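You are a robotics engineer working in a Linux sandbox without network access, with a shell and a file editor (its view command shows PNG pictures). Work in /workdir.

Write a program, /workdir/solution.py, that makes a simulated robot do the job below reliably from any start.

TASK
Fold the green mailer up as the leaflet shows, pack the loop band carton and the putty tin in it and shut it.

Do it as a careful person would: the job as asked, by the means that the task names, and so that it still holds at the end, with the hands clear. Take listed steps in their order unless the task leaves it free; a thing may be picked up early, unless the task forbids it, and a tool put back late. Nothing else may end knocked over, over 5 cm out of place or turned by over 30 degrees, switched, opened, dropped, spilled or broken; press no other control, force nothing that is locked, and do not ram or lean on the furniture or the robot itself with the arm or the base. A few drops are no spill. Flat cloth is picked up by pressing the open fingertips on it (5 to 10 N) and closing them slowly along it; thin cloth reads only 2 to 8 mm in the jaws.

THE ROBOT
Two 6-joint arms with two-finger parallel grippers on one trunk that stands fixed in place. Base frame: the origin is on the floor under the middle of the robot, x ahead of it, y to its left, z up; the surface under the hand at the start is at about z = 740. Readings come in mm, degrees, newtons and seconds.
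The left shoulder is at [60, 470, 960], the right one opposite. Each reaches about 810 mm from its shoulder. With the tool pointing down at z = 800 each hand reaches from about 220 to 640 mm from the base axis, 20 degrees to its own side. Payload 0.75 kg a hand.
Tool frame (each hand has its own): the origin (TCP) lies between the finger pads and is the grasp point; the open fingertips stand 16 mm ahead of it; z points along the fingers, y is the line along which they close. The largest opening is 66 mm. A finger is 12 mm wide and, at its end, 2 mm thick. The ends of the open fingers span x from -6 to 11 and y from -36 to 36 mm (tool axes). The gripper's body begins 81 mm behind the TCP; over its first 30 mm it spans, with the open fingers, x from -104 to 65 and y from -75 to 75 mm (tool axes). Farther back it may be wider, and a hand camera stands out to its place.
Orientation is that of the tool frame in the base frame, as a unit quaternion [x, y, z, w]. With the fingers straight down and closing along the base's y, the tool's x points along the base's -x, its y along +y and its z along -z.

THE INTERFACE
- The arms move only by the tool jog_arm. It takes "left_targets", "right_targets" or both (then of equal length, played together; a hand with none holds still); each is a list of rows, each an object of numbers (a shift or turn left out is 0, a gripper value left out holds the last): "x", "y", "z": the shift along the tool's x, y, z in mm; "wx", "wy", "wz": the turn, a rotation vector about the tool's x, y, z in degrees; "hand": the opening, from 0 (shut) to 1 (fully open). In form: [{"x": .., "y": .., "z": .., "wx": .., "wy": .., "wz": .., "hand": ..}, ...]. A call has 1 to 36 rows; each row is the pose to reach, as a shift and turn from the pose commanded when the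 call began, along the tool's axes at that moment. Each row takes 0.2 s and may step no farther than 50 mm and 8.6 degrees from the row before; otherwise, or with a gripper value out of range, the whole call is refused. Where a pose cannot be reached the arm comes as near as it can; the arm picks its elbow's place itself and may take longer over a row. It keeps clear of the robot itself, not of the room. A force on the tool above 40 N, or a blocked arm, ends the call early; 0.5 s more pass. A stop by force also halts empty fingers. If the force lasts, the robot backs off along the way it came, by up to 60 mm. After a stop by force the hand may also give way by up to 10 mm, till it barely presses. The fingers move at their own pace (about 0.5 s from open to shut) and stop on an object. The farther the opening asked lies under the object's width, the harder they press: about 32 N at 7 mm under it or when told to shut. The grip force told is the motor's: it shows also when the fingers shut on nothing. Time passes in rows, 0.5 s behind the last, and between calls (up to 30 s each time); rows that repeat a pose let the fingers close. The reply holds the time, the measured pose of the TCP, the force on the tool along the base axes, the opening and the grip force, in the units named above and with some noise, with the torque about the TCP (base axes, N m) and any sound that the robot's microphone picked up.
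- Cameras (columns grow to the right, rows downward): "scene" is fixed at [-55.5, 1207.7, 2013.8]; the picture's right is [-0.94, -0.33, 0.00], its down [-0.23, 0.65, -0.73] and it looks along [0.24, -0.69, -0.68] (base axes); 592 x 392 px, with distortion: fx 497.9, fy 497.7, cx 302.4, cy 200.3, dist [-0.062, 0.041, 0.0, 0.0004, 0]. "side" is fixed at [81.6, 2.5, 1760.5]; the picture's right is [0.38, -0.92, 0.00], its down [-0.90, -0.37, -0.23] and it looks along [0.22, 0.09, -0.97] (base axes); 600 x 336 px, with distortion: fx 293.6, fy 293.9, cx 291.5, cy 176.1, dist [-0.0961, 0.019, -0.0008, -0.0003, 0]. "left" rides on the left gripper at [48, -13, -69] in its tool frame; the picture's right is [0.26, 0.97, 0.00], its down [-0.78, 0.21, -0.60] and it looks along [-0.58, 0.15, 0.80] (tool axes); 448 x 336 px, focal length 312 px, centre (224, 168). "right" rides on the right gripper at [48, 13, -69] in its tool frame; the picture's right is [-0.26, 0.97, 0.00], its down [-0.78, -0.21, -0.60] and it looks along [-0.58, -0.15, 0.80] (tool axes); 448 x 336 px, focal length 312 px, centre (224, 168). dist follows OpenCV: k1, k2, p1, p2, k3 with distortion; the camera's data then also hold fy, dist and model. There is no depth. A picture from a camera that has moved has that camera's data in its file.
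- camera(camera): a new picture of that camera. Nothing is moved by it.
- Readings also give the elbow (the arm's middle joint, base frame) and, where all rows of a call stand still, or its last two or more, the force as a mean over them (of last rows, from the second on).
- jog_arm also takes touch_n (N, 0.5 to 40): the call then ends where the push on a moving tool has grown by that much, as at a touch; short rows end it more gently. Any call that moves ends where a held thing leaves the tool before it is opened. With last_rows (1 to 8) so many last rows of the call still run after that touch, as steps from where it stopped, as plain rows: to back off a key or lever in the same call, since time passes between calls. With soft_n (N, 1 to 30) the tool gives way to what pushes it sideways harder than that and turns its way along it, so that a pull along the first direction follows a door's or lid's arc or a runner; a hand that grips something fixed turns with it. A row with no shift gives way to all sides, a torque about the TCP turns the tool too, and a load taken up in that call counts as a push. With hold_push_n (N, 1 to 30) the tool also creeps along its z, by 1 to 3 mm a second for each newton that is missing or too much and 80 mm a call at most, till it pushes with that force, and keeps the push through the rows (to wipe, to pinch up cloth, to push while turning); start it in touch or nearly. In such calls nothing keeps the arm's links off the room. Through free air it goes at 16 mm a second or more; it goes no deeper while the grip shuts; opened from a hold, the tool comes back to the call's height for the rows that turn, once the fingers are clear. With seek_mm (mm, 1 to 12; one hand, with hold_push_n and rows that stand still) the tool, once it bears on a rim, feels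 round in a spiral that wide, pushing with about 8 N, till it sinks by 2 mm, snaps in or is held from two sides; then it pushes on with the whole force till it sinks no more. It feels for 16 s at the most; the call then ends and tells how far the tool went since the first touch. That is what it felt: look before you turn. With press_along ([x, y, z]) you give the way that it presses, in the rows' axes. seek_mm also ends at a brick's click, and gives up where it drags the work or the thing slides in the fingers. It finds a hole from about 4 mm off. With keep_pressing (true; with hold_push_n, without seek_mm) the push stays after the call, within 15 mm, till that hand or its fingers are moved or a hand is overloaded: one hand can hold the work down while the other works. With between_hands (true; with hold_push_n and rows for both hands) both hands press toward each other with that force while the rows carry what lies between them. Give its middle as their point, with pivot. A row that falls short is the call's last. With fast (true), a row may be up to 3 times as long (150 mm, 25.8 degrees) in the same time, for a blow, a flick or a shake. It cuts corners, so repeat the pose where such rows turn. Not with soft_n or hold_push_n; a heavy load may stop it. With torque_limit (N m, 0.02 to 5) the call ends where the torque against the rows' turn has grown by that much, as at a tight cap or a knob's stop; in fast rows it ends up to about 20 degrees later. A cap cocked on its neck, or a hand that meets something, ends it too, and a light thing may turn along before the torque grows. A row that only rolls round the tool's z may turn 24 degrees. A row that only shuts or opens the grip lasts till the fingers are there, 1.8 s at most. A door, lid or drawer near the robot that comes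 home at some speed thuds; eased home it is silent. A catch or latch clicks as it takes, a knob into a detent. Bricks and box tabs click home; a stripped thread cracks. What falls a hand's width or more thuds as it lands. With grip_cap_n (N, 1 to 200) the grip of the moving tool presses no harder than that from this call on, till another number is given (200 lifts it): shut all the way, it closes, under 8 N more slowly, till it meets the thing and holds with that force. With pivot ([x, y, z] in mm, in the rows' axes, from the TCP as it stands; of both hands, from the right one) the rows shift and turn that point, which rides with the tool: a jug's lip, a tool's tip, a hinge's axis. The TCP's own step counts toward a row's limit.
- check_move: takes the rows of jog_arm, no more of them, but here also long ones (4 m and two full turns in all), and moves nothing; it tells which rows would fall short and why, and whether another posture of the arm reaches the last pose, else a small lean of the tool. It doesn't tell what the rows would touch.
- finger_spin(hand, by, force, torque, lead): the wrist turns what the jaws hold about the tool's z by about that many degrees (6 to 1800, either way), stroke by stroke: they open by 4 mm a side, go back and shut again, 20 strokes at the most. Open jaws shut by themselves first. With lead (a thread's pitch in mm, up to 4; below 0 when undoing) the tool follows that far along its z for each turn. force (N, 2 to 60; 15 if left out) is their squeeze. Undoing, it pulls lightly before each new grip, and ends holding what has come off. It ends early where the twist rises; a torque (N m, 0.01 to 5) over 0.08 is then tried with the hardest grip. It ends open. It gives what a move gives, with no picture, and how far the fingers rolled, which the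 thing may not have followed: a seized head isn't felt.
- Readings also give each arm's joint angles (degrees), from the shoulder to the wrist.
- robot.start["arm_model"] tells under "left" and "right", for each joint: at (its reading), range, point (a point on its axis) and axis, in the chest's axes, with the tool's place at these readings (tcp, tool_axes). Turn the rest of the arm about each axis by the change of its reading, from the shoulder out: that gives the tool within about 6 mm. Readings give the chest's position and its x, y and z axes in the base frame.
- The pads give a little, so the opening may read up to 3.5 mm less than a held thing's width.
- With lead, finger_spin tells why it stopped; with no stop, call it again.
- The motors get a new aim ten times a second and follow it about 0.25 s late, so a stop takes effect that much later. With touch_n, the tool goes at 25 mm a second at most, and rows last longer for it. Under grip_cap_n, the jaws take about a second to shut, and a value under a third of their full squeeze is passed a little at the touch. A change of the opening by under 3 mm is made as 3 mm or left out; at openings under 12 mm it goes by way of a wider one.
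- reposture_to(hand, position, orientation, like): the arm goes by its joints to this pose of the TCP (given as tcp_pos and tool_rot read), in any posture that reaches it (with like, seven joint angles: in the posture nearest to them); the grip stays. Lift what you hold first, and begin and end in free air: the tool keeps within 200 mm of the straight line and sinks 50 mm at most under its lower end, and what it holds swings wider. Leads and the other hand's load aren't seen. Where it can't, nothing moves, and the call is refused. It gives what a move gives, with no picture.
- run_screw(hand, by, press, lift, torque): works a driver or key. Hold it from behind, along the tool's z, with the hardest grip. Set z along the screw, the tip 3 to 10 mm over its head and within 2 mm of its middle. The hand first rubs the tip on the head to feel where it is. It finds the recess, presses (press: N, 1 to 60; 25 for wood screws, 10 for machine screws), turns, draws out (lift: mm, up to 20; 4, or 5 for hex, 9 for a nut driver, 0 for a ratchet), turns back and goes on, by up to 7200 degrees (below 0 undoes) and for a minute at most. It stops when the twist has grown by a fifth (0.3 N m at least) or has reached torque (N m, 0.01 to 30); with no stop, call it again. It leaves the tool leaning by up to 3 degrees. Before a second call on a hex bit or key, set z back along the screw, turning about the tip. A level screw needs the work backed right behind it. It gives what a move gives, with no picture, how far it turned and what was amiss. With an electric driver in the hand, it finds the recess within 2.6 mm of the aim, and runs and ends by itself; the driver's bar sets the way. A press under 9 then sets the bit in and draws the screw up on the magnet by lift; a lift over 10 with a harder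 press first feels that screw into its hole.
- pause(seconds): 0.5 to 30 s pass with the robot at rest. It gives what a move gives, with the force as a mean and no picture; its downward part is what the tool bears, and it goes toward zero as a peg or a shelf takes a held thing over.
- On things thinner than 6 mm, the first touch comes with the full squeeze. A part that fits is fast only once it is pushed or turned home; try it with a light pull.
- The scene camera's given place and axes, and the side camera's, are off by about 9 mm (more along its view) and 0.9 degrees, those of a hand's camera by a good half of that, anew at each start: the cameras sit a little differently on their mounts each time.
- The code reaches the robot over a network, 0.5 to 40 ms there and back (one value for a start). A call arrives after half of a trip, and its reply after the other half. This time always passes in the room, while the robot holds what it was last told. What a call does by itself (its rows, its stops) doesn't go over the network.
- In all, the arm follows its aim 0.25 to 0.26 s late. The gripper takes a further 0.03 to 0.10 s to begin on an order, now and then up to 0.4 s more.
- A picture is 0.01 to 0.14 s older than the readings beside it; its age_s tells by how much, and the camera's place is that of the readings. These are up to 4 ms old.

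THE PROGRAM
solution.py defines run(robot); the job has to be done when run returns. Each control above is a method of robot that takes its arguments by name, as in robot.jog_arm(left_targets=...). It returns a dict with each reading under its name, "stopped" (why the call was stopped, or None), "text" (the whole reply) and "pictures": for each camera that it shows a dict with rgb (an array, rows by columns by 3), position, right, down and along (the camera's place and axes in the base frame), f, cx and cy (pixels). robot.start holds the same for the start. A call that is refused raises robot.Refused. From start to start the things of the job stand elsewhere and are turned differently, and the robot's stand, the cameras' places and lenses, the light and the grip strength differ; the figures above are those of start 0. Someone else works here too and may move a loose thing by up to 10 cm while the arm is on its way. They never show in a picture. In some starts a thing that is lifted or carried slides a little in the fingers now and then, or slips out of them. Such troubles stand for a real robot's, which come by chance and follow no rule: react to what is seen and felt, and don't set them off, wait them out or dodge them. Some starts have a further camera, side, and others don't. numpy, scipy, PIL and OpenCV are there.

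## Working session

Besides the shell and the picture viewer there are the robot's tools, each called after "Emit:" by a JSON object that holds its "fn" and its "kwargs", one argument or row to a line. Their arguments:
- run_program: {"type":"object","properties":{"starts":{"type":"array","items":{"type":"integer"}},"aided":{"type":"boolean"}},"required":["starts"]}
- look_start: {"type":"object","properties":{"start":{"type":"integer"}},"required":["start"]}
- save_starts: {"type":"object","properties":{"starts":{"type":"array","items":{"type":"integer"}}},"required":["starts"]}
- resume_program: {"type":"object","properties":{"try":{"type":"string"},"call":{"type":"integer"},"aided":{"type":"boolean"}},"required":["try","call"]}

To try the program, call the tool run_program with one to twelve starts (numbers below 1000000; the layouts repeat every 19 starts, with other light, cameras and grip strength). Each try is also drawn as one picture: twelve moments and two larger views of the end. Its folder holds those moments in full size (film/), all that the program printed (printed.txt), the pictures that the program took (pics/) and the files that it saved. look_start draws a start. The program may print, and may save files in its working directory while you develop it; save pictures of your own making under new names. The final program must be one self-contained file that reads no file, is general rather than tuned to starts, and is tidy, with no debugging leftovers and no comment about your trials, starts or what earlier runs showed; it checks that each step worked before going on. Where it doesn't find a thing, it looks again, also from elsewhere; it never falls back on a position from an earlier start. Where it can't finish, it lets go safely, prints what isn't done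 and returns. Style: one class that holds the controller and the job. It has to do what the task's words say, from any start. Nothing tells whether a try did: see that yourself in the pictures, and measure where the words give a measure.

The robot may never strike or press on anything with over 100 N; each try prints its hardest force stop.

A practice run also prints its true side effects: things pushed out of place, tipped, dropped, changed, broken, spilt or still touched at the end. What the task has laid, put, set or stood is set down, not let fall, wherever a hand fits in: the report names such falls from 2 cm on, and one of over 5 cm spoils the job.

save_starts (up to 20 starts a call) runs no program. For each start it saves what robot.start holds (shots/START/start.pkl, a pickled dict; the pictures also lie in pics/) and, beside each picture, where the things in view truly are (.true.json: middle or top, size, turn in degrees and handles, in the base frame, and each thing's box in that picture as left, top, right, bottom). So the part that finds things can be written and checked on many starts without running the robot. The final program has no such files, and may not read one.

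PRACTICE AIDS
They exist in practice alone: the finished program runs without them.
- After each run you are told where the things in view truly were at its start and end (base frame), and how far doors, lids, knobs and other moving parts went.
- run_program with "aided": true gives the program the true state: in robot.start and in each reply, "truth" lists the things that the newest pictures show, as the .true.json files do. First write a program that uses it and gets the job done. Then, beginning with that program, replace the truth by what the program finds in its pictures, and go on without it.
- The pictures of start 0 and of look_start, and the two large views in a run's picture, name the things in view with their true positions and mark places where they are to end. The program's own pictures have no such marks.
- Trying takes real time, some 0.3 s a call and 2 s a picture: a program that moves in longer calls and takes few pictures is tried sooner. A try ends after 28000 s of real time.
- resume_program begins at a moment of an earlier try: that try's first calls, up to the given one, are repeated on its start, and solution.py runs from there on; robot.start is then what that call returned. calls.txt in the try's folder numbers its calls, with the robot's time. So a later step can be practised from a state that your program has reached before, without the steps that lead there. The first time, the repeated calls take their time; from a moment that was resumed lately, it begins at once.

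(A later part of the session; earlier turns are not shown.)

```bash
cd /workdir; cat src/a_head.py src/b_arm.py
```

```text
"""Folds the green mailer, packs the carton and the tin in it and shuts it.

Lengths are in mm, forces in N. Mailer frame: origin under the middle of the floor, u toward the
lid, v to the left, w up. The pose of a hand is the point between its fingertips and its tool axes.
"""
import re
from collections import namedtuple

import cv2
import numpy as np
from scipy import ndimage
from scipy.optimize import least_squares
from scipy.spatial.transform import Rotation

HANDS = ('left', 'right')
SIDE = {'left': 1, 'right': -1}
OTHER = {'left': 'right', 'right': 'left'}
TABLE, TABLE_FRICTION = 740.0, 0.35
X, Y, Z = np.eye(3)

# The arms: lengths, ranges, and how far the soft joints (degrees) yield to a torque (N m).
UPPER_ARM, FOREARM, HAND_LENGTH = np.array([60.0, 0.0, 300.0]), 300.0, 199.7
JOINT_MIN = np.radians([-175, -104, 2, -175, -105, -175])
JOINT_MAX = np.radians([175, 70, 178, 175, 126, 175])
JOINT_SAG = np.array([0.0, 0.14, 0.21, 0.4, 0.35, 0.5])
JOINT_GIVE = np.array([0.72, 0.18, 0.21, 0.8, 0.45, 0.8])
JOINT_BIAS = np.array([-0.06, 0.05, 0.0, 0.04, 0.17, 0.0])
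JOINT_DRAG = np.array([0.12, 0.25, 0.33, 0.13, 0.19, 0.13])
TIP = np.array([3.9, 0.0, 16.0])
OPENING = 66.0
FINGER_LINES = np.array([[(-9.67, 35.24, -10), (-1.05, 33, 16)], [(-1.05, 33, 16), (8.91, 33, 16)],
                         [(8.91, 34.67, 16), (14.49, 45.26, -10)]])

HAND_PARTS = np.array([[(-22, -75, -111), (22, 75, -81)], [(25, -32, -105), (68, 32, -60)],
                       [(-104, -32, -155), (-45, 32, -95)], [(-38, -38, -235), (38, 38, -111)]], float)
HAND_HULL = np.array([(x, y, z) for part in HAND_PARTS for x in part[:, 0] for y in part[:, 1] for z in part[:, 2]])
HAND_SKIN = np.vstack([np.stack(np.meshgrid(*np.linspace(*part, 5).T), -1).reshape(-1, 3) for part in HAND_PARTS])
STAND_FRONT, STAND_TOP = 175.0, 835.0
STATION = np.array([390.0, 0.0, 0.0])

# Views of the flat blank: u, v of the spot looked at, distance, tilt, heading and roll of the hand.
SURVEY_VIEWS = [(70, 20, 380, 0, 0, 0), (40, 110, 300, -10, 0, 60), (0, 170, 240, 0, 0, 95), (30, 140, 240, 25, 50, -10),
                (120, 60, 300, 20, 0, 10), (60, 40, 260, 15, 0, -60), (60, 140, 220, 20, -50, 40),
                (90, 120, 190, -10, 0, -20)]

# The left half of the flat blank's outline.
CARD = 3.0
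HALF_OUTLINE = [
    (-113, 0), (-116.2, 8.5), (-124.1, 11.2), (-124.1, 95), (-122.1, 95), (-120, 127.1), (-106.2, 152),
    (-67.5, 152), (-65, 149), (-65, 95), (-61.7, 98.3), (-62.6, 161.3), (-58.5, 161.3), (-55.4, 228.5),
    (-45, 228.5), (-43, 229.7), (-22, 229.7), (-20, 228.5), (20, 228.5), (22, 229.7), (43, 229.7),
    (45, 228.5), (55.4, 228.5), (58.5, 161.3), (62.6, 161.3), (61.7, 98.3), (65, 95), (65, 149),
    (67.5, 152), (106.2, 152), (120, 127.1), (122.1, 95), (124.1, 95), (124.1, 87.2), (127.5, 87.2),
    (129.5, 98.4), (138.5, 112.3), (153.3, 125.7), (177.4, 140.7), (218.6, 140.7), (237.5, 87.2),
    (244.5, 87.4), (244.5, 82.2), (281.4, 82.2), (290, 79.4), (297.1, 73.2), (301, 63.4), (301, 0)]
OUTLINE = np.array(HALF_OUTLINE + [(u, -v) for u, v in HALF_OUTLINE[-2:0:-1]], float)

# The panels: the one that each hangs on, its crease (a point and the way outward) and its outline when flat.
Panel = namedtuple('Panel', 'parent crease outward outline')
PANELS = {
    'floor': Panel(None, (0, 0), (1, 0), [(-61.5, -98.3), (61.5, -98.3), (61.5, 98.3), (-61.5, 98.3)]),
    'front': Panel('floor', (-61.5, 0), (-1, 0), [
        (-61.5, 95), (-124.1, 95), (-124.1, 11.2), (-116.2, 8.5), (-113, 0), (-116.2, -8.5), (-124.1, -11.2),
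        (-124.1, -95), (-61.5, -95)]),
    'back': Panel('floor', (61.5, 0), (1, 0), [(61.5, -95), (124.5, -95), (124.5, 95), (61.5, 95)]),
    'lid': Panel('back', (124.5, 0), (1, 0), [(124.5, -87.2), (244.2, -87.2), (244.2, 87.2), (124.5, 87.2)]),
    'flap': Panel('lid', (244.2, 0), (1, 0), [
        (244.2, -82.2), (281.4, -82.2), (290, -79.4), (297.1, -73.2), (301, -63.4), (301, 63.4), (297.1, 73.2),
        (290, 79.4), (281.4, 82.2), (244.2, 82.2)])}
for _hand in HANDS:
    for _name, _parent, _v, _outline in (
            ('front ear', 'front', 95, [(-65, 95), (-65, 149), (-67.5, 152), (-106.2, 152), (-120, 127.1), (-122.1, 95)]),
            ('back ear', 'back', 95, [(122.1, 95), (120, 127.1), (106.2, 152), (67.5, 152), (65, 149), (65, 95)]),
            ('wall', 'floor', 98.3, [(61.7, 98.3), (62.6, 161.3), (-62.6, 161.3), (-61.7, 98.3)]),
            ('rim', _hand + ' wall', 161.3, [(58.5, 161.3), (58.2, 168.2), (-58.2, 168.2), (-58.5, 161.3)]),
            ('lining', _hand + ' rim', 168.2, [(58.2, 168.2), (55.4, 228.5), (-55.4, 228.5), (-58.2, 168.2)]),
            ('wing', 'lid', 87.2, [(237.5, 87.2), (218.6, 140.7), (177.4, 140.7), (153.3, 125.7), (138.5, 112.3),
                                   (129.5, 98.4), (127.5, 87.2)])):
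        PANELS[f'{_hand} {_name}'] = Panel(_parent, (0, SIDE[_hand] * _v), (0, SIDE[_hand]),
                                           [(u, SIDE[_hand] * v) for u, v in _outline[::SIDE[_hand]]])

BOUNDS = np.array([[(*np.min(p.outline, 0), 0), (*np.max(p.outline, 0), CARD)] for p in PANELS.values()])

CORNERS = np.array([(*corner, CARD / 2) for panel in PANELS.values() for corner in panel.outline])
CORNER_PANELS = np.array([k for k, panel in enumerate(PANELS.values()) for _ in panel.outline])

# The blank in cells of a quarter of a millimetre: 2 on its green face, 1 on its cut edge.
SHEET_CORNER = np.array([-130.0, -235.0])
SHEET = cv2.fillPoly(np.zeros((1880, 1750), np.uint8), [np.int32(np.round(4 * (OUTLINE - SHEET_CORNER)))], 1)
SHEET += cv2.erode(SHEET, np.ones((5, 5), np.uint8))

# Rolling a side in: angle of the wall and of the two creases on its top, slope and tilt of the hand, force.
LIFT_PATH = [(15, 18, 45, 0, 1), (30, 28, 48, 0, 1), (50, 38, 62, 0, 1.5), (68, 50, 78, 15, 2), (82, 65, 86, 28, 2),
             (89, 80, 90, 30, 2.5)]
TUCK_PATH = [(89, 80, 90, 30, 2.5, 15), (90, 105, 90, 30, 3, 11), (90, 130, 96, 28, 3, 2), (90, 150, 102, 28, 2, 2),
             (90, 162, 105, 28, 1, 2)]

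# The things to pack: width, outline, the turns that leave it alike, how far off its middle it is gripped,
# its place in the mailer, and places beside the work where it can wait.
Item = namedtuple('Item', 'name width outline alike offset berth spots')
ITEM_HEIGHT, STRIPE = 19.0, 17.0
CARTON = Item('loop band carton', 50.0, ((50, 25), (-50, 25), (-50, -25), (50, -25)), 180, 15.0, (2, 36),
              ((290, 362), (290, 420), (260, 345)))
TIN = Item('putty tin', 56.0, tuple((28 * np.cos(a), 28 * np.sin(a)) for a in np.radians(range(0, 360, 15))), 30, 0.0,
           (-10, 36), ((588, 258), (285, 325), (588, 310)))
SEARCH_SPOTS = [(330, 330), (500, 300), (300, 450), (480, 450), (300, 170), (520, 130), (640, 300)]
COMPASS = np.array([(np.cos(a), np.sin(a)) for a in np.radians(np.arange(0, 360, 7.5))])

Pose = namedtuple('Pose', 'p R gap push', defaults=(None, (0.0, 0.0, 0.0)))


class Failed(Exception):
    """A step that cannot be finished."""


def unit(v):
    v = np.asarray(v, float)
    return v / np.linalg.norm(v)


def sin(degrees):
    return np.sin(np.radians(degrees))


def cos(degrees):
    return np.cos(np.radians(degrees))


def turn(rotvec):
    """The matrix of a rotation vector given in degrees."""
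    return cv2.Rodrigues(np.radians(np.asarray(rotvec, float)))[0]


def rotvec(R):
    return Rotation.from_matrix(R).as_rotvec(degrees=True)


def tool_axes(fingers, back):
    """Tool axes from the way the fingers point and, roughly, the side that the camera is on."""
    z = unit(fingers)
    x = unit(back - z * (z @ back))
    return np.column_stack([x, np.cross(z, x), z])


def folded(name, angles):
    """The turn and the shift that take a panel from the flat blank to its place at these crease angles."""
    panel = PANELS[name]
    if panel.parent is None:
        return np.eye(3), np.zeros(3)
    R, shift = folded(panel.parent, angles)
    fold = turn(angles.get(name, 0.0) * np.array([panel.outward[1], -panel.outward[0], 0]))
    crease = np.array([*panel.crease, CARD / 2])
    return R @ fold, shift + R @ (crease - fold @ crease)


def about_y(a):
    c, s = np.cos(a), np.sin(a)
    return np.array([[c, 0, s], [0, 1, 0], [-s, 0, c]])


def about_z(a):
    c, s = np.cos(a), np.sin(a)
    return np.array([[c, -s, 0], [s, c, 0], [0, 0, 1]])


def shoulder(hand):
    return np.array([60.0, 470.0 * SIDE[hand], 960.0])


def forward(hand, q):
    """TCP, tool axes, joint axes and a point on each axis, for the joint angles q (radians)."""
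    side, base = SIDE[hand], shoulder(hand)
    waist = about_z(-side * q[0])
    upper = waist @ about_y(q[1])
    fore = upper @ about_y(q[2])
    rolled = fore @ about_z(-side * q[3])
    R = rolled @ about_y(q[4]) @ about_z(-side * q[5])
    elbow = base + upper @ UPPER_ARM
    wrist = elbow + fore[:, 2] * FOREARM
    axes = np.array([-side * Z, waist[:, 1], waist[:, 1], -side * fore[:, 2], rolled[:, 1], -side * R[:, 2]])
    return wrist + R[:, 2] * HAND_LENGTH, R, axes, np.array([base, base, elbow, wrist, wrist, wrist])


def inverse(hand, p, R):
    """The joint angles for a pose of the TCP, with elbow up and wrist down; None if out of reach."""
    side, wrist = SIDE[hand], p - R[:, 2] * HAND_LENGTH - shoulder(hand)
    upper, kink = np.linalg.norm(UPPER_ARM), np.arctan2(UPPER_ARM[0], UPPER_ARM[2])
    stretch = (wrist @ wrist - upper ** 2 - FOREARM ** 2) / (2 * upper * FOREARM)
    if abs(stretch) > 1:
        return None
    bend, heading = np.arccos(stretch), np.arctan2(wrist[1], wrist[0])
    lift = (np.arctan2(np.hypot(*wrist[:2]), wrist[2])
            - np.arctan2(FOREARM * np.sin(bend), upper + FOREARM * np.cos(bend)))
    M = (about_z(heading) @ about_y(lift + bend)).T @ R
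    return np.array([-side * heading, lift - kink, bend + kink, -side * np.arctan2(M[1, 2], M[0, 2]),
                     np.arccos(np.clip(M[2, 2], -1, 1)), -side * np.arctan2(M[2, 1], -M[2, 0])])


def project(picture, place, axes, points):
    """The pixels of points, for a camera at place with the axes right, down and along as columns."""
    d = (points - place) @ axes
    x, y = np.moveaxis(d[..., :2] / np.maximum(d[..., 2:], 1.0), -1, 0)
    if 'dist' in picture:
        k1, k2, p1, p2, k3 = picture['dist']
        r = np.minimum(x * x + y * y, 3)
        gain = 1 + k1 * r + k2 * r * r + k3 * r ** 3
        x, y = x * gain + 2 * p1 * x * y + p2 * (r + 2 * x * x), y * gain + p1 * (r + 2 * y * y) + 2 * p2 * x * y
    return np.stack([picture['f'] * x + picture['cx'], picture.get('fy', picture['f']) * y + picture['cy']], -1)


def rays_of(picture, axes, pixels):
    """The unit directions in which a camera sees these pixels."""
    lens = np.array([[picture['f'], 0, picture['cx']], [0, picture.get('fy', picture['f']), picture['cy']], [0, 0, 1]])
    flat = cv2.undistortPoints(np.reshape(pixels, (-1, 1, 2)).astype(float), lens, np.array(picture.get('dist', [0.0] * 5)))
    rays = np.column_stack([flat[:, 0], np.ones(len(flat))]) @ axes.T
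    return rays / np.linalg.norm(rays, axis=1)[:, None]


def camera_pose(picture):
    U, _, V = np.linalg.svd(np.array([picture['right'], picture['down'], picture['along']], float).T)
    return np.array(picture['position'], float), U @ V


def sample(image, pixels, outside=0.0):
    return ndimage.map_coordinates(image, [pixels[..., 1], pixels[..., 0]], order=1, cval=outside)


def chroma(rgb):
    return rgb.astype(np.float32) @ np.float32([-0.5, 1, -0.5])


def greenness(rgb):
    f = cv2.GaussianBlur(rgb.astype(np.float32), (0, 0), 0.7)
    return (f[..., 1] - np.maximum(f[..., 0], f[..., 2] - 2)) / (f.mean(-1) + 12)


def coloured(rgb, item):
    """The pixels that have the carton's yellow or the tin's red."""
    r, g, b = cv2.GaussianBlur(rgb.astype(np.float32), (0, 0), 0.7).transpose(2, 0, 1)
    if item is TIN:
        tint, least = r - np.maximum(g, b) - np.maximum(g - b, 0), 0.16
    else:
        tint, least = np.minimum(r, g) - b - 0.7 * np.abs(r - g), 0.26
    return (tint > least * ((r + g + b) / 3 + 12)) & (tint > 0.45 * ndimage.maximum_filter(tint, 5))


def blobs(mask):
    """For each patch of a mask: its middle, and how far it reaches in each direction (nan at the picture's border)."""
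    mask = ndimage.binary_opening(mask, np.ones((2, 2)))
    labels, count = ndimage.label(ndimage.binary_dilation(mask, iterations=3))
    for k in range(count):
        patch = np.argwhere(mask & (labels == k + 1))[:, ::-1]
        if len(patch) > 80:
            far = patch[(patch @ COMPASS.T).argmax(0)]
            cut = ((far < 2) | (far > np.subtract(mask.shape[::-1], 3))).any(1)
            yield patch.mean(0), np.where(cut, np.nan, (far * COMPASS).sum(1) + 0.3)


def fit_outline(reach, pixels_at, start, spans):
    """The parameters at which a solid's picture holds a patch and touches it from the most sides, and that share."""
    x, spans, known = np.array(start, float), np.array(spans, float), ~np.isnan(reach)
    for count, slack in ((8, 6.0), (3, 4.0), (3, 2.5), (3, 2.0)):
        steps = [np.linspace(-span, span, 2 * count + 1 if span else 1) for span in spans]
        tries = x + np.stack(np.meshgrid(*steps), -1).reshape(-1, len(x))
        over = (reach[known] - (pixels_at(tries) @ COMPASS[known].T).max(1)) / slack
        best = np.where(over > 0, over ** 2, np.minimum(over ** 2, 1)).sum(1).argmin()
        x, spans = tries[best], spans * 1.3 / count
    return x, (np.sum(np.abs(over[best]) < 1.2) - 2 * np.sum(over[best] > 2)) / len(reach)


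def solid(item, frames, origins, eye=None, stripe=0):
    """The corners of a thing in each of these poses; with an eye, those of the coloured part that it sees."""
    corners = np.array([(*corner, w) for w in (0, ITEM_HEIGHT) for corner in item.outline])
    corners = np.tile(corners, (len(origins), 1, 1))
    if stripe:
        top = corners[:, 4:].copy()
        top[..., 1] = stripe * np.minimum(stripe * top[..., 1], item.width / 2 - STRIPE)
        toward = np.einsum('nji,nj->ni', frames, eye - origins)[:, None, :2]
        seen = (toward * np.sign(corners[..., :2]) > np.abs(corners[..., :2]) + 12).any(-1, keepdims=True)
        corners = np.hstack([np.where(seen, corners, [0, 0, ITEM_HEIGHT]), top])
    return origins[:, None] + np.einsum('nij,nkj->nki', frames, corners)


def turns(axis, degrees):
    return Rotation.from_rotvec(np.outer(degrees, axis), degrees=True).as_matrix()


def edge_points(polygon, step):
    """Points along a polygon's sides and the direction of the side at each."""
    points, ways = [], []
    for a, b in zip(polygon, np.roll(polygon, -1, 0)):
        length = np.linalg.norm(b - a)
        if length >= 6:
            n = max(1, int((length - 4) / step))
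            points.append(a + ((2 + (np.arange(n) + 0.5) / n * (length - 4)) / length)[:, None] * (b - a))
            ways.append(np.tile((b - a) / length, (n, 1)))
    return np.vstack(points), np.vstack(ways)


BORDERS = np.array([(k, *point, w, *way, 0) for k, panel in enumerate(PANELS.values())
                    for point, way in zip(*edge_points(np.array(panel.outline, float), 4.0)) for w in (0, CARD)])


def shaped(angles):
    """The turns and the shifts of all panels at these crease angles."""
    return tuple(map(np.array, zip(*(folded(name, angles) for name in PANELS))))


def borders(shape, which=slice(None), along=0.0):
    """Points on the borders of the panels' faces, in the mailer's frame."""
    rows = BORDERS[which]
    turns, shifts = (a[rows[:, 0].astype(int)] for a in shape)
    return np.einsum('nij,nj->ni', turns, rows[:, 1:4] + along * rows[:, 4:]) + shifts


def cast(shape, place, rays):
    """For each ray: how far off it meets the card, and whether on a green face rather than a cut edge."""
    turns, shifts = shape
    starts, ways = np.einsum('pji,pj->pi', turns, place - shifts), (rays @ turns + 1e-9).astype(np.float32)
    a, b = ((BOUNDS[:, k] - starts).astype(np.float32)[:, None] / ways for k in (0, 1))
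    near, far = np.minimum(a, b).max(-1), np.maximum(a, b).min(-1)
    panel, ray = np.nonzero((near < far) & (near > 0))
    reach = near[panel, ray, None] + (far - near)[panel, ray, None] * np.linspace(0, 1, 5)
    cells = np.int32(4 * (starts[panel, None, :2] + reach[..., None] * ways[panel, ray, None, :2] - SHEET_CORNER) + 0.5)
    sheet = SHEET[cells[..., 1], cells[..., 0]]
    reach = np.where(sheet > 0, reach, np.inf).min(1)
    order = np.argsort(-reach)
    depth, green = np.full(len(rays), np.inf), np.zeros(len(rays), bool)
    depth[ray[order]], green[ray[order]] = reach[order], sheet[order, 0] == 2
    return depth, green


def edge_normals(picture, camera, points, ways, outward):
    """Pixels of edge points and the unit normals of the edges there, on the side of outward."""
    pixels = project(picture, *camera, points)
    along = project(picture, *camera, points + 0.5 * ways) - pixels
    normals = np.column_stack([-along[:, 1], along[:, 0]])
    normals *= np.sign((normals * (project(picture, *camera, points + 0.5 * outward) - pixels)).sum(1))[:, None]
    return pixels, normals / (np.linalg.norm(normals, axis=1)[:, None] + 1e-9)


def half_level(image, pixels, normals):
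    """How far along the normals a nearby fall of the image lies, and how high it is."""
    profile = sample(image, pixels[:, None] + np.arange(-4, 4.1, 0.5)[:, None] * normals[:, None])
    high, low = profile[:, :3].mean(1), profile[:, -3:].mean(1)
    return 0.5 * ((profile[:, 2:-2] - low[:, None]) / (high - low + 1e-6)[:, None]).sum(1) - 3.25, high - low


class MailerPacker:
    """The controller of both arms and the job."""

    def __init__(self, robot):
        self.robot = robot
        self.reading = robot.start
        self.command = {}
        self.drift = {hand: np.zeros(6) for hand in HANDS}
        self.aim = {}
        self.errors = {hand: np.zeros(18) for hand in HANDS}
        self.mount = {}
        self.clear_view = {}
        self.sightings = []
        self.box = None
        self.places = {}
        self.packed = []
        self.clicks = 0
        self.angles = dict.fromkeys(list(PANELS)[1:], 0.0)
        for hand in HANDS:
            place, axes = camera_pose(robot.start['pictures'][hand])
            p, R = forward(hand, self.joints(hand))[:2]
            self.mount[hand] = R.T @ (place - p), R.T @ axes
            self.aim[hand] = self.pose(hand)

    # ---------------------------------------------------------------- where the hands truly are

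    def joints(self, hand):
        R = Rotation.from_quat(self.reading[hand + '_tool_rot']).as_matrix()
        q = inverse(hand, np.array(self.reading[hand + '_tcp_pos'], float), R)
        return q if q is not None else np.radians(np.delete(self.reading[hand + '_joint angles'], 2))

    def true_tool(self, hand, q, errors=None):
        """The TCP and tool axes at the joint readings q, with the arm's errors taken out.

        errors: six joint offsets, shift and turn of the arm's base, shift and turn of its camera.
        """
        e = self.errors[hand] if errors is None else errors
        p, R = forward(hand, q + np.radians(e[:6]))[:2]
        lean = turn(e[9:12])
        return shoulder(hand) + e[6:9] + lean @ (p - shoulder(hand)), lean @ R

    def true_camera(self, hand, q, errors=None):
        e = self.errors[hand] if errors is None else errors
        p, R = self.true_tool(hand, q, e)
        place, axes = self.mount[hand]
        return p + R @ (place + e[12:15]), R @ turn(e[15:18]) @ axes

    def pose(self, hand):
        p, R = self.true_tool(hand, self.joints(hand))
        return Pose(p + R @ TIP, R, self.reading[hand + '_gripper_width'])

    def joints_for(self, hand, pose):
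        """The joint readings at which the hand truly has this pose; None if it cannot."""
        e = self.errors[hand]
        back = turn(-e[9:12])
        q = inverse(hand, shoulder(hand) + back @ (pose.p - pose.R @ TIP - shoulder(hand) - e[6:9]), back @ pose.R)
        if q is None:
            return None
        q = q - np.radians(e[:6])
        return q if (q > JOINT_MIN + 0.03).all() and (q < JOINT_MAX - 0.03).all() and q[2] > 0.3 else None

    @staticmethod
    def room(pose):
        """How far the hand's body is from the table and from the stand that the arms are on."""
        body = pose.p + (HAND_HULL - TIP) @ pose.R.T
        points = np.vstack([body, (body + pose.p) / 2, pose.p])
        return min(body[:, 2].min() - TABLE, np.maximum(points[:, 0] - STAND_FRONT, points[:, 2] - STAND_TOP).min())

    # ---------------------------------------------------------------- moving

    @staticmethod
    def loads(hand, q, push):
        """The joint torques (N m) that bear the arm's weight, and those that make the push."""
        p, R, axes, points = forward(hand, q)
        masses = ((0.8, points[1:3].mean(0), 2), (0.75, points[2:4].mean(0), 3),
                  (0.9, points[3] + R @ [-15, 0, 75], 6))
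        weight = np.zeros(6)
        for mass, centre, n in masses:
            weight[:n] += 9.81e-3 * mass * np.cross(axes, centre - points)[:n, 2]
        return weight, 1e-3 * np.cross(axes, p + R @ TIP - points) @ np.asarray(push, float)

    def motor_pose(self, hand, q, push, drift):
        """What to command so that the soft, dragging joints come to rest at q."""
        weight, work = self.loads(hand, q, push)
        drag = JOINT_DRAG + np.array([0, 0.07 * abs(weight[1]), 0, 0, 0, 0])
        return forward(hand, q + np.radians(JOINT_BIAS + JOINT_SAG * weight + JOINT_GIVE * work + drag * drift))[:2]

    def anchor(self, hand):
        """Commands the present pose anew, so that later shifts start from a known command."""
        here = self.pose(hand)
        self.drift[hand] = np.zeros(6)
        p, R = self.motor_pose(hand, self.joints(hand), here.push, 0.0)
        self.reading = self.robot.reposture_to(hand=hand, position=p.tolist(),
                                               orientation=Rotation.from_matrix(R).as_quat().tolist())
        self.command[hand], self.aim[hand] = (p, R), here._replace(gap=self.aim[hand].gap)

    def steps(self, paths, speed, spin):
        """Both hands' paths cut into rows; a path that is shorter waits at its end."""
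        rows = {hand: [] for hand in paths}
        last = {hand: self.aim[hand] for hand in paths}
        for k in range(max(map(len, paths.values()))):
            goals = {hand: path[min(k, len(path) - 1)] for hand, path in paths.items()}
            turns = {hand: rotvec(last[hand].R.T @ goal.R) for hand, goal in goals.items()}
            n = max(max(np.linalg.norm(goal.p - last[hand].p) / speed, np.linalg.norm(turns[hand]) / spin)
                    for hand, goal in goals.items())
            n = max(1, int(np.ceil(5 * n - 1e-6)))
            for hand, goal in goals.items():
                a = last[hand]
                gap = a.gap if goal.gap is None else goal.gap
                for t in np.arange(1, n + 1) / n:
                    rows[hand].append(Pose(a.p + t * (goal.p - a.p), a.R @ turn(t * turns[hand]),
                                           a.gap + t * (gap - a.gap),
                                           (1 - t) * np.asarray(a.push) + t * np.asarray(goal.push)))
                last[hand] = rows[hand][-1]
        return rows

    def move(self, speed=150.0, spin=33.0, rest=0, **paths):
        """Takes the hands along straight pieces through lists of poses (mm/s, degrees/s); tells if they got there."""
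        paths = {hand: [path] if isinstance(path, Pose) else list(path) for hand, path in paths.items()}
        rows = {hand: poses + poses[-1:] * rest for hand, poses in self.steps(paths, speed, spin).items()}
        plan = {hand: self.motor_rows(hand, poses) for hand, poses in rows.items()}
        count = len(next(iter(plan.values())))
        for first in range(0, count, 36):
            stop = self.play({hand: plan[hand][first:first + 36] for hand in plan})
            if stop and 'left the tool' not in self.reading['text']:
                return False
            if stop:
                done = min(first + stop, count - 1)
                return self.move(speed, spin, **{hand: poses[done:] for hand, poses in rows.items()})
        return True

    def motor_rows(self, hand, poses):
        drift, rows = self.drift[hand], []
        q = self.joints_for(hand, self.aim[hand])
        q = self.joints(hand) if q is None else q
        for pose in poses:
            before, q = q, self.joints_for(hand, pose)
            if q is None:
                raise Failed(f'the {hand} hand cannot reach {np.round(pose.p).tolist()}')
            drift = np.clip(drift + np.degrees(q - before) / 0.15, -1, 1)
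            rows.append((pose, drift, self.motor_pose(hand, q, pose.push, drift)))
        return rows

    def play(self, plan):
        """One call of jog_arm; gives the row at which it was stopped, or 0."""
        targets = {}
        for hand, rows in plan.items():
            p0, R0 = self.command[hand]
            targets[hand + '_targets'] = [
                dict(zip(('x', 'y', 'z', 'wx', 'wy', 'wz', 'hand'),
                         map(float, [*R0.T @ (p - p0), *rotvec(R0.T @ R), np.clip(pose.gap / OPENING, 0, 1)])))
                for pose, _, (p, R) in rows]
        self.reading = self.robot.jog_arm(**targets)
        self.clicks += self.reading['text'].count('click')
        stop = 0
        if self.reading['stopped'] or 'out of reach' in self.reading['text']:
            row = re.search(r'in row (\d+)', self.reading['text'])
            stop = min(int(row[1]) if row else 36, len(rows))
        reply = self.reading
        for hand, rows in plan.items():
            self.aim[hand], self.drift[hand], self.command[hand] = rows[stop - 1]
            if stop:
                self.anchor(hand)
        self.reading = dict(self.reading, text=reply['text'])
        return stop

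    def swing(self, **goals):
        """Takes the hands to their goals through free air, joint by joint."""
        paths = {}
        for hand, goal in goals.items():
            a, b = self.joints(hand), self.joints_for(hand, goal)
            if b is None:
                raise Failed(f'the {hand} hand cannot reach {np.round(goal.p).tolist()}')
            low = min(self.aim[hand].p[2], goal.p[2])
            paths[hand] = []
            for t in np.linspace(0, 1, 7)[1:-1]:
                p, R = self.true_tool(hand, a + t * (b - a))
                p = p + R @ TIP
                paths[hand].append(Pose(np.append(p[:2], max(p[2], low)), R, goal.gap))
            paths[hand].append(goal)
        return self.move(speed=190.0, spin=35.0, rest=1, **paths)

    # ---------------------------------------------------------------- the mailer's frame

    def at(self, u, v, w):
        return np.array([*self.box[:2], TABLE]) + self.way(u, v, w)

    def way(self, u, v, w):
        return about_z(np.radians(self.box[2])) @ np.array([u, v, w], float)

    def local(self, p):
        return about_z(-np.radians(self.box[2])) @ (p - np.array([*self.box[:2], TABLE]))


    def on(self, name, point, angles):
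        """Where a point of the flat blank is when the creases stand at these angles."""
        R, shift = folded(name, angles)
        return self.at(*R @ np.array(point, float) + shift)
```

```bash
cd /workdir; cat src/c_calib.py src/c_see.py
```

```text
    # ---------------------------------------------------------------- finding the flat blank

    def look(self, hand):
        picture = self.robot.camera(camera=hand)['pictures'][hand]
        green = greenness(picture['rgb'])
        level = max(0.15, np.median(green[green > 0.1])) if (green > 0.1).any() else 0.3
        q, usable = self.joints(hand), np.float32(self.clear_view.get(hand, 1))
        votes = (np.where(green > 0.4 * level, 1, -1) * usable)[1::3, 1::3]
        return dict(picture, hand=hand, q=q, camera=self.true_camera(hand, q), green=green / level,
                    chroma=chroma(picture['rgb']), usable=usable, votes=votes)

    def find_blank(self, views):
        """Place and heading of the flat blank from (picture, camera) pairs, and how well it fits."""
        cell = 4.0
        xs, ys = np.arange(-150, 800, cell), np.arange(-700, 700, cell)
        grid = np.stack([*np.meshgrid(xs, ys), np.full((len(ys), len(xs)), TABLE + CARD)], -1)
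        votes = np.zeros(grid.shape[:2], np.float32)
        for picture, camera in views:
            green, light = greenness(picture['rgb']), picture['rgb'].mean(-1)
            card = green > 0.1
            level = np.median(light[card]) if card.sum() > 200 else 80.0
            vote = card.astype(np.float32) - (~card & (light > 1.15 * level))
            votes += sample(vote, project(picture, *camera, grid)) * ((grid - camera[0]) @ camera[1][:, 2] > 50)
        votes, best = np.clip(votes, -1, 1), (0.0, None)
        for heading in np.arange(-60, 61, 2.0):
            shape = np.zeros((171, 171), np.uint8)
            corners = OUTLINE @ about_z(np.radians(heading))[:2, :2].T / cell + 85
            cv2.fillPoly(shape, [np.int32(np.round(corners * 8))], 1, shift=3)
            template = 2.0 * shape - cv2.dilate(shape, np.ones((11, 11), np.uint8))
            score = cv2.matchTemplate(votes, template.astype(np.float32), cv2.TM_CCORR) / np.abs(template).sum()
            row, column = np.unravel_index(score.argmax(), score.shape)
            if score.max() > best[0]:
                best = score.max(), np.array([xs[column + 85], ys[row + 85], heading])
        return best[1], best[0]

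    def trace_outline(self, picture, ranges):
        """Fits a hand camera's pose to the flat blank's outline; gives the edge points found."""
        points, ways = (np.column_stack([a, np.zeros(len(a))]) for a in edge_points(OUTLINE, 3.0))
        points, outward = points + CARD * Z, np.cross(Z, ways)
        usable = self.clear_view[picture['hand']].astype(np.float32)
        place, axes = self.true_camera(picture['hand'], picture['q'])
        place, axes = self.local(place), about_z(-np.radians(self.box[2])) @ axes
        pivot, x = place - 100 * axes[:, 2], np.zeros(6)

        def camera(x):
            R = turn(x[3:] / 3.5)
            return pivot + R @ (place - pivot) + x[:3], R @ axes

        for reach in ranges:
            pixels, normals = edge_normals(picture, camera(x), points, ways, outward)
            shifts = np.arange(-reach - 2, reach + 2.1, 0.5)
            line = pixels[:, None] + shifts[:, None] * normals[:, None]
            g, free = sample(picture['green'], line), sample(usable, line) > 0.99
            falls = ((g[:, 4:-5] >= 0.5) & (g[:, 5:-4] < 0.5) & (g[:, :-9] > 0.6) & (g[:, 9:] < 0.35)
                     & free[:, :-9] & free[:, 9:])
            shift = shifts[4:-5][np.where(falls, np.abs(shifts[4:-5]), np.inf).argmin(1)] + 0.25
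            ahead = (points - camera(x)[0]) @ camera(x)[1][:, 2] > 30
            found = falls.any(1) & ahead
            if reach <= 5:
                fine, height = half_level(picture['chroma'], pixels + shift[:, None] * normals, normals)
                shift, found = shift + fine, found & (height > 8)
            if found.sum() < 30:
                return None
            seen, edges, normals = points[found], (pixels + shift[:, None] * normals)[found], normals[found]
            fit = least_squares(
                lambda x: np.append(((project(picture, *camera(x), seen) - edges) * normals).sum(1), x * reach / 150),
                x, loss='cauchy', f_scale=max(0.5, reach / 4))
            x = fit.x
        good = np.flatnonzero(np.abs(fit.fun[:-6]) < 1)
        in_view = (sample(usable, pixels) > 0.99) & ahead
        if len(good) < max(40, 0.6 * in_view.sum()):
            return None
        good = good[np.linspace(0, len(good) - 1, 40).astype(int)]
        return dict(picture, points=seen[good], edges=edges[good], normals=normals[good])

    def trace_fingers(self, hand, pictures):
        """Finds the open fingers' outlines, and with them where the camera sits on the hand."""
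        backdrop = cv2.GaussianBlur(np.max([p['chroma'] for p in pictures], 0), (0, 0), 0.6)
        dark = np.max([p['rgb'].mean(-1) for p in pictures], 0)
        fingers = (backdrop < 0.35 * np.percentile(backdrop, 70)) & (dark < 0.75 * np.percentile(dark, 90))
        self.clear_view[hand] = ~ndimage.binary_dilation(ndimage.binary_opening(fingers, iterations=2), iterations=4)
        t = np.linspace(0.2, 0.8, 6)[:, None]
        lines = np.vstack([FINGER_LINES, FINGER_LINES * [1, -1, 1]])
        points = np.vstack([a + t * (b - a) for a, b in lines])
        ways = np.repeat([unit(b - a) for a, b in lines], len(t), 0)
        inward = np.repeat([X, -Z, -X] * 2, len(t), 0)
        place, axes = self.mount[hand]
        picture = pictures[0]
        pixels, normals = edge_normals(picture, (place, axes), points, ways, inward)
        shifts = np.stack(np.meshgrid(*[np.arange(-15, 15.1, 1.0)] * 3), -1).reshape(-1, 1, 3)
        tries = project(picture, place, axes, points - shifts)
        soft = cv2.GaussianBlur(backdrop, (0, 0), 2.0)
        x = shifts[(sample(soft, tries - 3 * normals) - sample(soft, tries + 3 * normals)).sum(1).argmax(), 0]
        for _ in range(4):
            pixels, normals = edge_normals(picture, (place + x, axes), points, ways, inward)
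            shift, height = half_level(backdrop, pixels, normals)
            found = height > 8
            edges = pixels + np.clip(shift, -3, 3)[:, None] * normals
            fit = least_squares(lambda x: ((project(picture, place + x, axes, points) - edges) * normals).sum(1)[found],
                                x, loss='soft_l1')
            x = fit.x
        if found.mean() < 0.7 or np.median(np.abs(fit.fun)) > 0.8:
            return False
        self.errors[hand][12:15] = x
        self.sightings.append(dict(picture, q=None, points=points[found], edges=edges[found], normals=normals[found]))
        return True

    def adjust(self):
        """Fits both arms' errors and the blank's place to all sightings."""
        spread = np.tile([3, 2, 2, 3, 3, 3, 3, 3, 3, 0.5, 0.5, 0.5, 6, 6, 6, 0.3, 0.3, 0.3], 2)

        def misses(x):
            errors, heading = dict(zip(HANDS, x[:36].reshape(2, 18))), about_z(np.radians(x[38]))
            parts = [0.6 * x[:36] / spread]
            for s in self.sightings:
                e, points = errors[s['hand']], s['points']
                if s['q'] is None:
                    place, axes = self.mount[s['hand']]
                    camera = place + e[12:15], turn(e[15:18]) @ axes
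                else:
                    camera, points = self.true_camera(s['hand'], s['q'], e), points @ heading.T + [*x[36:38], TABLE]
                parts.append(((project(s, *camera, points) - s['edges']) * s['normals']).sum(1) * 0.5)
            return np.concatenate(parts)

        fit = least_squares(misses, np.concatenate([self.errors['left'], self.errors['right'], self.box]), method='lm')
        self.errors, self.box = dict(zip(HANDS, fit.x[:36].reshape(2, 18))), fit.x[36:]
        for hand in HANDS:
            self.aim[hand] = self.pose(hand)._replace(gap=self.aim[hand].gap)
        return 2 * np.sqrt(np.mean(fit.fun[36:] ** 2))

    def view_pose(self, hand, spot, distance, tilt, heading, roll):
        """The hand's pose from which its camera sees the spot in the middle of the picture."""
        outward = np.arctan2(*(spot - shoulder(hand))[1::-1]) + np.radians(SIDE[hand] * heading)
        R = about_z(outward) @ turn(-tilt * Y) @ turn(SIDE[hand] * roll * Z) @ tool_axes(-Z, -X)
        place, axes = self.mount[hand]
        return Pose(spot - distance * R @ axes[:, 2] + R @ (TIP - place), R, OPENING)

    def park_pose(self, hand):
        return Pose(np.array([340.0, 400.0 * SIDE[hand], 980.0]), tool_axes(-Z, -X), OPENING)

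    def survey(self):
        """Finds the blank and, by looking at it from many sides, the errors of arms and cameras."""
        for hand in HANDS:
            self.anchor(hand)
        self.swing(**{hand: self.park_pose(hand) for hand in HANDS})
        fixed = [self.robot.camera(camera=c)['pictures'][c] for c in self.robot.start['pictures'] if c not in HANDS]
        self.box, score = self.find_blank([(picture, camera_pose(picture)) for picture in fixed])
        self.note('blank', self.box, score)
        for hand in HANDS:
            pictures = []
            for u, v, distance, *angles in SURVEY_VIEWS:
                for step in (0, 25, 50, 75):
                    spot = self.at(u, SIDE[hand] * v, 0) + step * SIDE[hand] * Y
                    pose = self.view_pose(hand, spot, distance, *angles)
                    pose.p[:] += max(0, 25 - self.room(pose)) * (X + Z) + max(0, TABLE + 60 - pose.p[2]) * Z
                    if self.joints_for(hand, pose) is not None:
                        self.swing(**{hand: pose})
                        pictures.append(self.look(hand))
                        break
            self.swing(**{hand: self.park_pose(hand)})
            self.note('fingers', self.trace_fingers(hand, pictures))
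            self.take_in(pictures)
            self.note('traced', self.misses)

    def take_in(self, pictures):
        """Adds the pictures to the sightings; each that fits makes the others easier to fit."""
        waiting, self.misses = list(pictures), []
        for _ in range(2):
            for picture in list(waiting):
                sighting = self.trace_outline(picture, (45, 30, 20, 12, 8, 5, 3, 3))
                if sighting:
                    self.sightings.append(sighting)
                    waiting = [p for p in waiting if p is not picture]
                    miss = self.adjust()
                self.misses.append(sighting and round(miss, 2))


    # ---------------------------------------------------------------- following the mailer as it is folded

    def camera_on(self, picture, box):
        """A picture's camera in the frame of a mailer that lies at box."""
        place, axes = picture['camera']
        back = about_z(-np.radians(box[2]))
        return back @ (place - [*box[:2], TABLE]), back @ axes

    def match_edges(self, picture, box, shape, reach, among=True):
        """The card's edges that should show in a picture, and where green ends near each (nan if nowhere)."""
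        place, axes = camera = self.camera_on(picture, box)
        points = borders(shape)
        pixels = project(picture, *camera, points)
        which = np.flatnonzero(among & (sample(picture['usable'], pixels) > 0.99) & ((points - place) @ axes[:, 2] > 30))
        if not len(which):
            return which, np.zeros((0, 2)), np.zeros((0, 2)), np.zeros(0)
        points, pixels = points[which], pixels[which]
        normals = (project(picture, *camera, borders(shape, which, 0.5)) - pixels)[:, ::-1] * [-1, 1]
        normals /= np.linalg.norm(normals, axis=1)[:, None] + 1e-9
        beside = pixels[:, None] + np.array([-2.4, -1.0, 1.0, 2.4])[:, None] * normals[:, None]
        depth, green = (a.reshape(-1, 4) for a in cast(shape, place, rays_of(picture, axes, beside)))
        shows = ((green[:, 0] == green[:, 1]) & (green[:, 1] != green[:, 2]) & (green[:, 2] == green[:, 3])
                 & (np.abs(depth[:, 1:3].min(1) - np.linalg.norm(points - place, axis=1)) < 8))
        which, pixels, normals = which[shows], pixels[shows], (normals * np.where(green[:, :1], 1, -1))[shows]
        shifts = np.arange(-reach - 2, reach + 2.1, 0.5)
        line = pixels[:, None] + shifts[:, None] * normals[:, None]
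        g, free = sample(picture['green'], line), sample(picture['usable'], line) > 0.99
        falls = ((g[:, 4:-5] >= 0.45) & (g[:, 5:-4] < 0.45) & (g[:, :-9] > 0.55) & (g[:, 7:-2] < 0.35)
                 & free[:, :-9] & free[:, 9:])
        shift = shifts[4:-5][np.where(falls, np.abs(shifts[4:-5]), np.inf).argmin(1)] + 0.25
        profile = sample(picture['chroma'], pixels[:, None] + (shift[:, None] + np.arange(-2.5, 2.6, 0.5))[..., None] * normals[:, None])
        slope = np.maximum(-np.diff(profile), 0) ** 2 + 1e-6
        shift += slope @ np.arange(-2.25, 2.3, 0.5) / slope.sum(1)
        return which, pixels, normals, np.where(falls.any(1), shift, np.nan)

    def fit_mailer(self, pictures, box, angles, doubts, ranges=(16, 10, 6, 4, 3)):
        """Fits the mailer's place and the creases named in doubts (degrees) to the edges in the pictures.

        Gives place, angles and the share of the edges that were found.
        """
        names = list(doubts)
        start = np.array([*box, *(angles[name] for name in names)], float)
        spread, x = np.array([8, 8, 2.5, *doubts.values()], float), start.copy()
        for reach in ranges:
            states = [x] + [x + 0.1 * step for step in np.eye(len(x))]
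            shapes = [shaped({**angles, **dict(zip(names, state[3:]))}) for state in states]
            slopes, misses = [], []
            for picture in pictures:
                which, pixels, normals, shift = self.match_edges(picture, x[:3], shapes[0], reach)
                moved = [project(picture, *self.camera_on(picture, state[:3]), borders(shape, which))
                         for state, shape in zip(states[1:], shapes[1:])]
                slopes.append(10 * ((np.array(moved) - pixels) * normals).sum(-1).T)
                misses.append(shift)
            slopes, misses = np.vstack(slopes), np.concatenate(misses)
            expected, found = len(misses), ~np.isnan(misses)
            slopes, misses, step = slopes[found], misses[found], np.zeros(len(x))
            for scale in np.geomspace(reach / 2, max(0.6, reach / 8), 8):
                weights = 0.25 / (1 + ((misses - slopes @ step) / scale) ** 2) / max(1.0, scale)
                normal = slopes.T @ (weights[:, None] * slopes) + np.diag(spread ** -2)
                step = np.linalg.solve(normal, slopes.T @ (weights * misses) + (start - x) / spread ** 2)
            x = x + step
        share = (np.abs(misses - slopes @ step) < 1.5).sum() / max(expected, 60)
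        return x[:3], {**angles, **dict(zip(names, x[3:]))}, share

    def cover(self, pictures, box, shape):
        """How much more green than other things the mailer's silhouette covers, in cells of three by three pixels."""
        corners = np.einsum('nij,nj->ni', shape[0][CORNER_PANELS], CORNERS) + shape[1][CORNER_PANELS]
        corners, total = corners @ turn(box[2] * Z).T + [*box[:2], TABLE], 0.0
        for picture in pictures:
            cells = np.int32(np.clip(project(picture, *picture['camera'], corners) - 1, -3000, 3000) * 8 / 3)
            mask = np.zeros(picture['votes'].shape, np.uint8)
            for outline in np.split(cells, np.flatnonzero(np.diff(CORNER_PANELS)) + 1):
                cv2.fillPoly(mask, [outline], 1, shift=3)
            total += (mask * picture['votes']).sum()
        return total

    def scan(self, pictures, box, angles, name, low, high):
        """The angle of one crease at which the panels that hang on it fit the pictures best."""
        family = [name]
        for child, panel in PANELS.items():
            family += [child] * (panel.parent in family)
        among = np.isin(BORDERS[:, 0], [list(PANELS).index(member) for member in family])

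        def score(angle):
            shape = shaped({**angles, name: angle})
            shifts = np.concatenate([self.match_edges(picture, box, shape, 4, among)[3] for picture in pictures])
            return (np.nan_to_num(1 - 0.2 * np.abs(shifts), nan=-0.4).sum() + 0.3 * self.cover(pictures, box, shape)
                    - 0.02 * abs(angle - angles[name]))

        return max(np.arange(low, high + 1, 4.0), key=score)

    def search_mailer(self, pictures, box, angles):
        """The place, within reach of a shove from box, at which the mailer's silhouette fits best."""
        shape = shaped(angles)
        for span, count in ((120, 9), (30, 5), (12, 5), (5, 3)):
            steps = np.stack(np.meshgrid(*[np.linspace(-span, span, count)] * 3), -1).reshape(-1, 3) * [1, 1, 0.4]
            box = max(box + steps, key=lambda place: self.cover(pictures, place, shape))
        return box

    def watch_pose(self, hand, tilt=5.0, distance=350.0):
        return self.view_pose(hand, self.at(0, 50 * SIDE[hand], 20), distance, tilt, 0, 0)

    def fit_pictures(self, pictures, box, ranges):
        """Place, angles and the share of edges found; the creases named in ranges may stand anywhere within them."""
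        doubts = {name: 4.0 for name, angle in self.angles.items() if abs(angle) > 3 or name in ranges
                  or self.angles.get(PANELS[name].parent, 0) > 30}
        box, angles, share = self.fit_mailer(pictures, box, self.angles, doubts)
        if ranges:
            for name, (low, high) in list(ranges.items()) * min(2, len(ranges)):
                angles[name] = self.scan(pictures, box, angles, name, low, high)
            box, angles, share = self.fit_mailer(pictures, box, angles, doubts, (8, 5, 4, 3))
        return box, angles, share

    def locate(self, ranges=None, hands=HANDS):
        """Looks at the mailer from where the hands are and renews its place and angles; tells if they fit."""
        pictures = [self.look(hand) for hand in hands]
        fit = self.fit_pictures(pictures, self.box, ranges or {})
        if fit[2] < 0.55:
            found = self.search_mailer(pictures, self.box, self.angles)
            fit = max(fit, self.fit_pictures(pictures, found, ranges or {}), key=lambda fit: fit[2])
        if fit[2] > 0.35:
            self.box, self.angles = fit[:2]
        self.located(ranges or {}, fit[2])
        return fit[2] > 0.35

    def inspect(self, ranges=None, hands=HANDS):
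        """Looks at the mailer from above; if the pictures do not fit, again from elsewhere and with every crease in doubt."""
        for tilt, distance in ((5, 350), (-15, 400), (15, 420)):
            self.swing(**{hand: self.watch_pose(hand, tilt, distance) for hand in hands})
            if self.locate(ranges, hands):
                return
            ranges = dict.fromkeys(self.angles, (-40, 120))
        raise Failed('the mailer was lost from sight')
```

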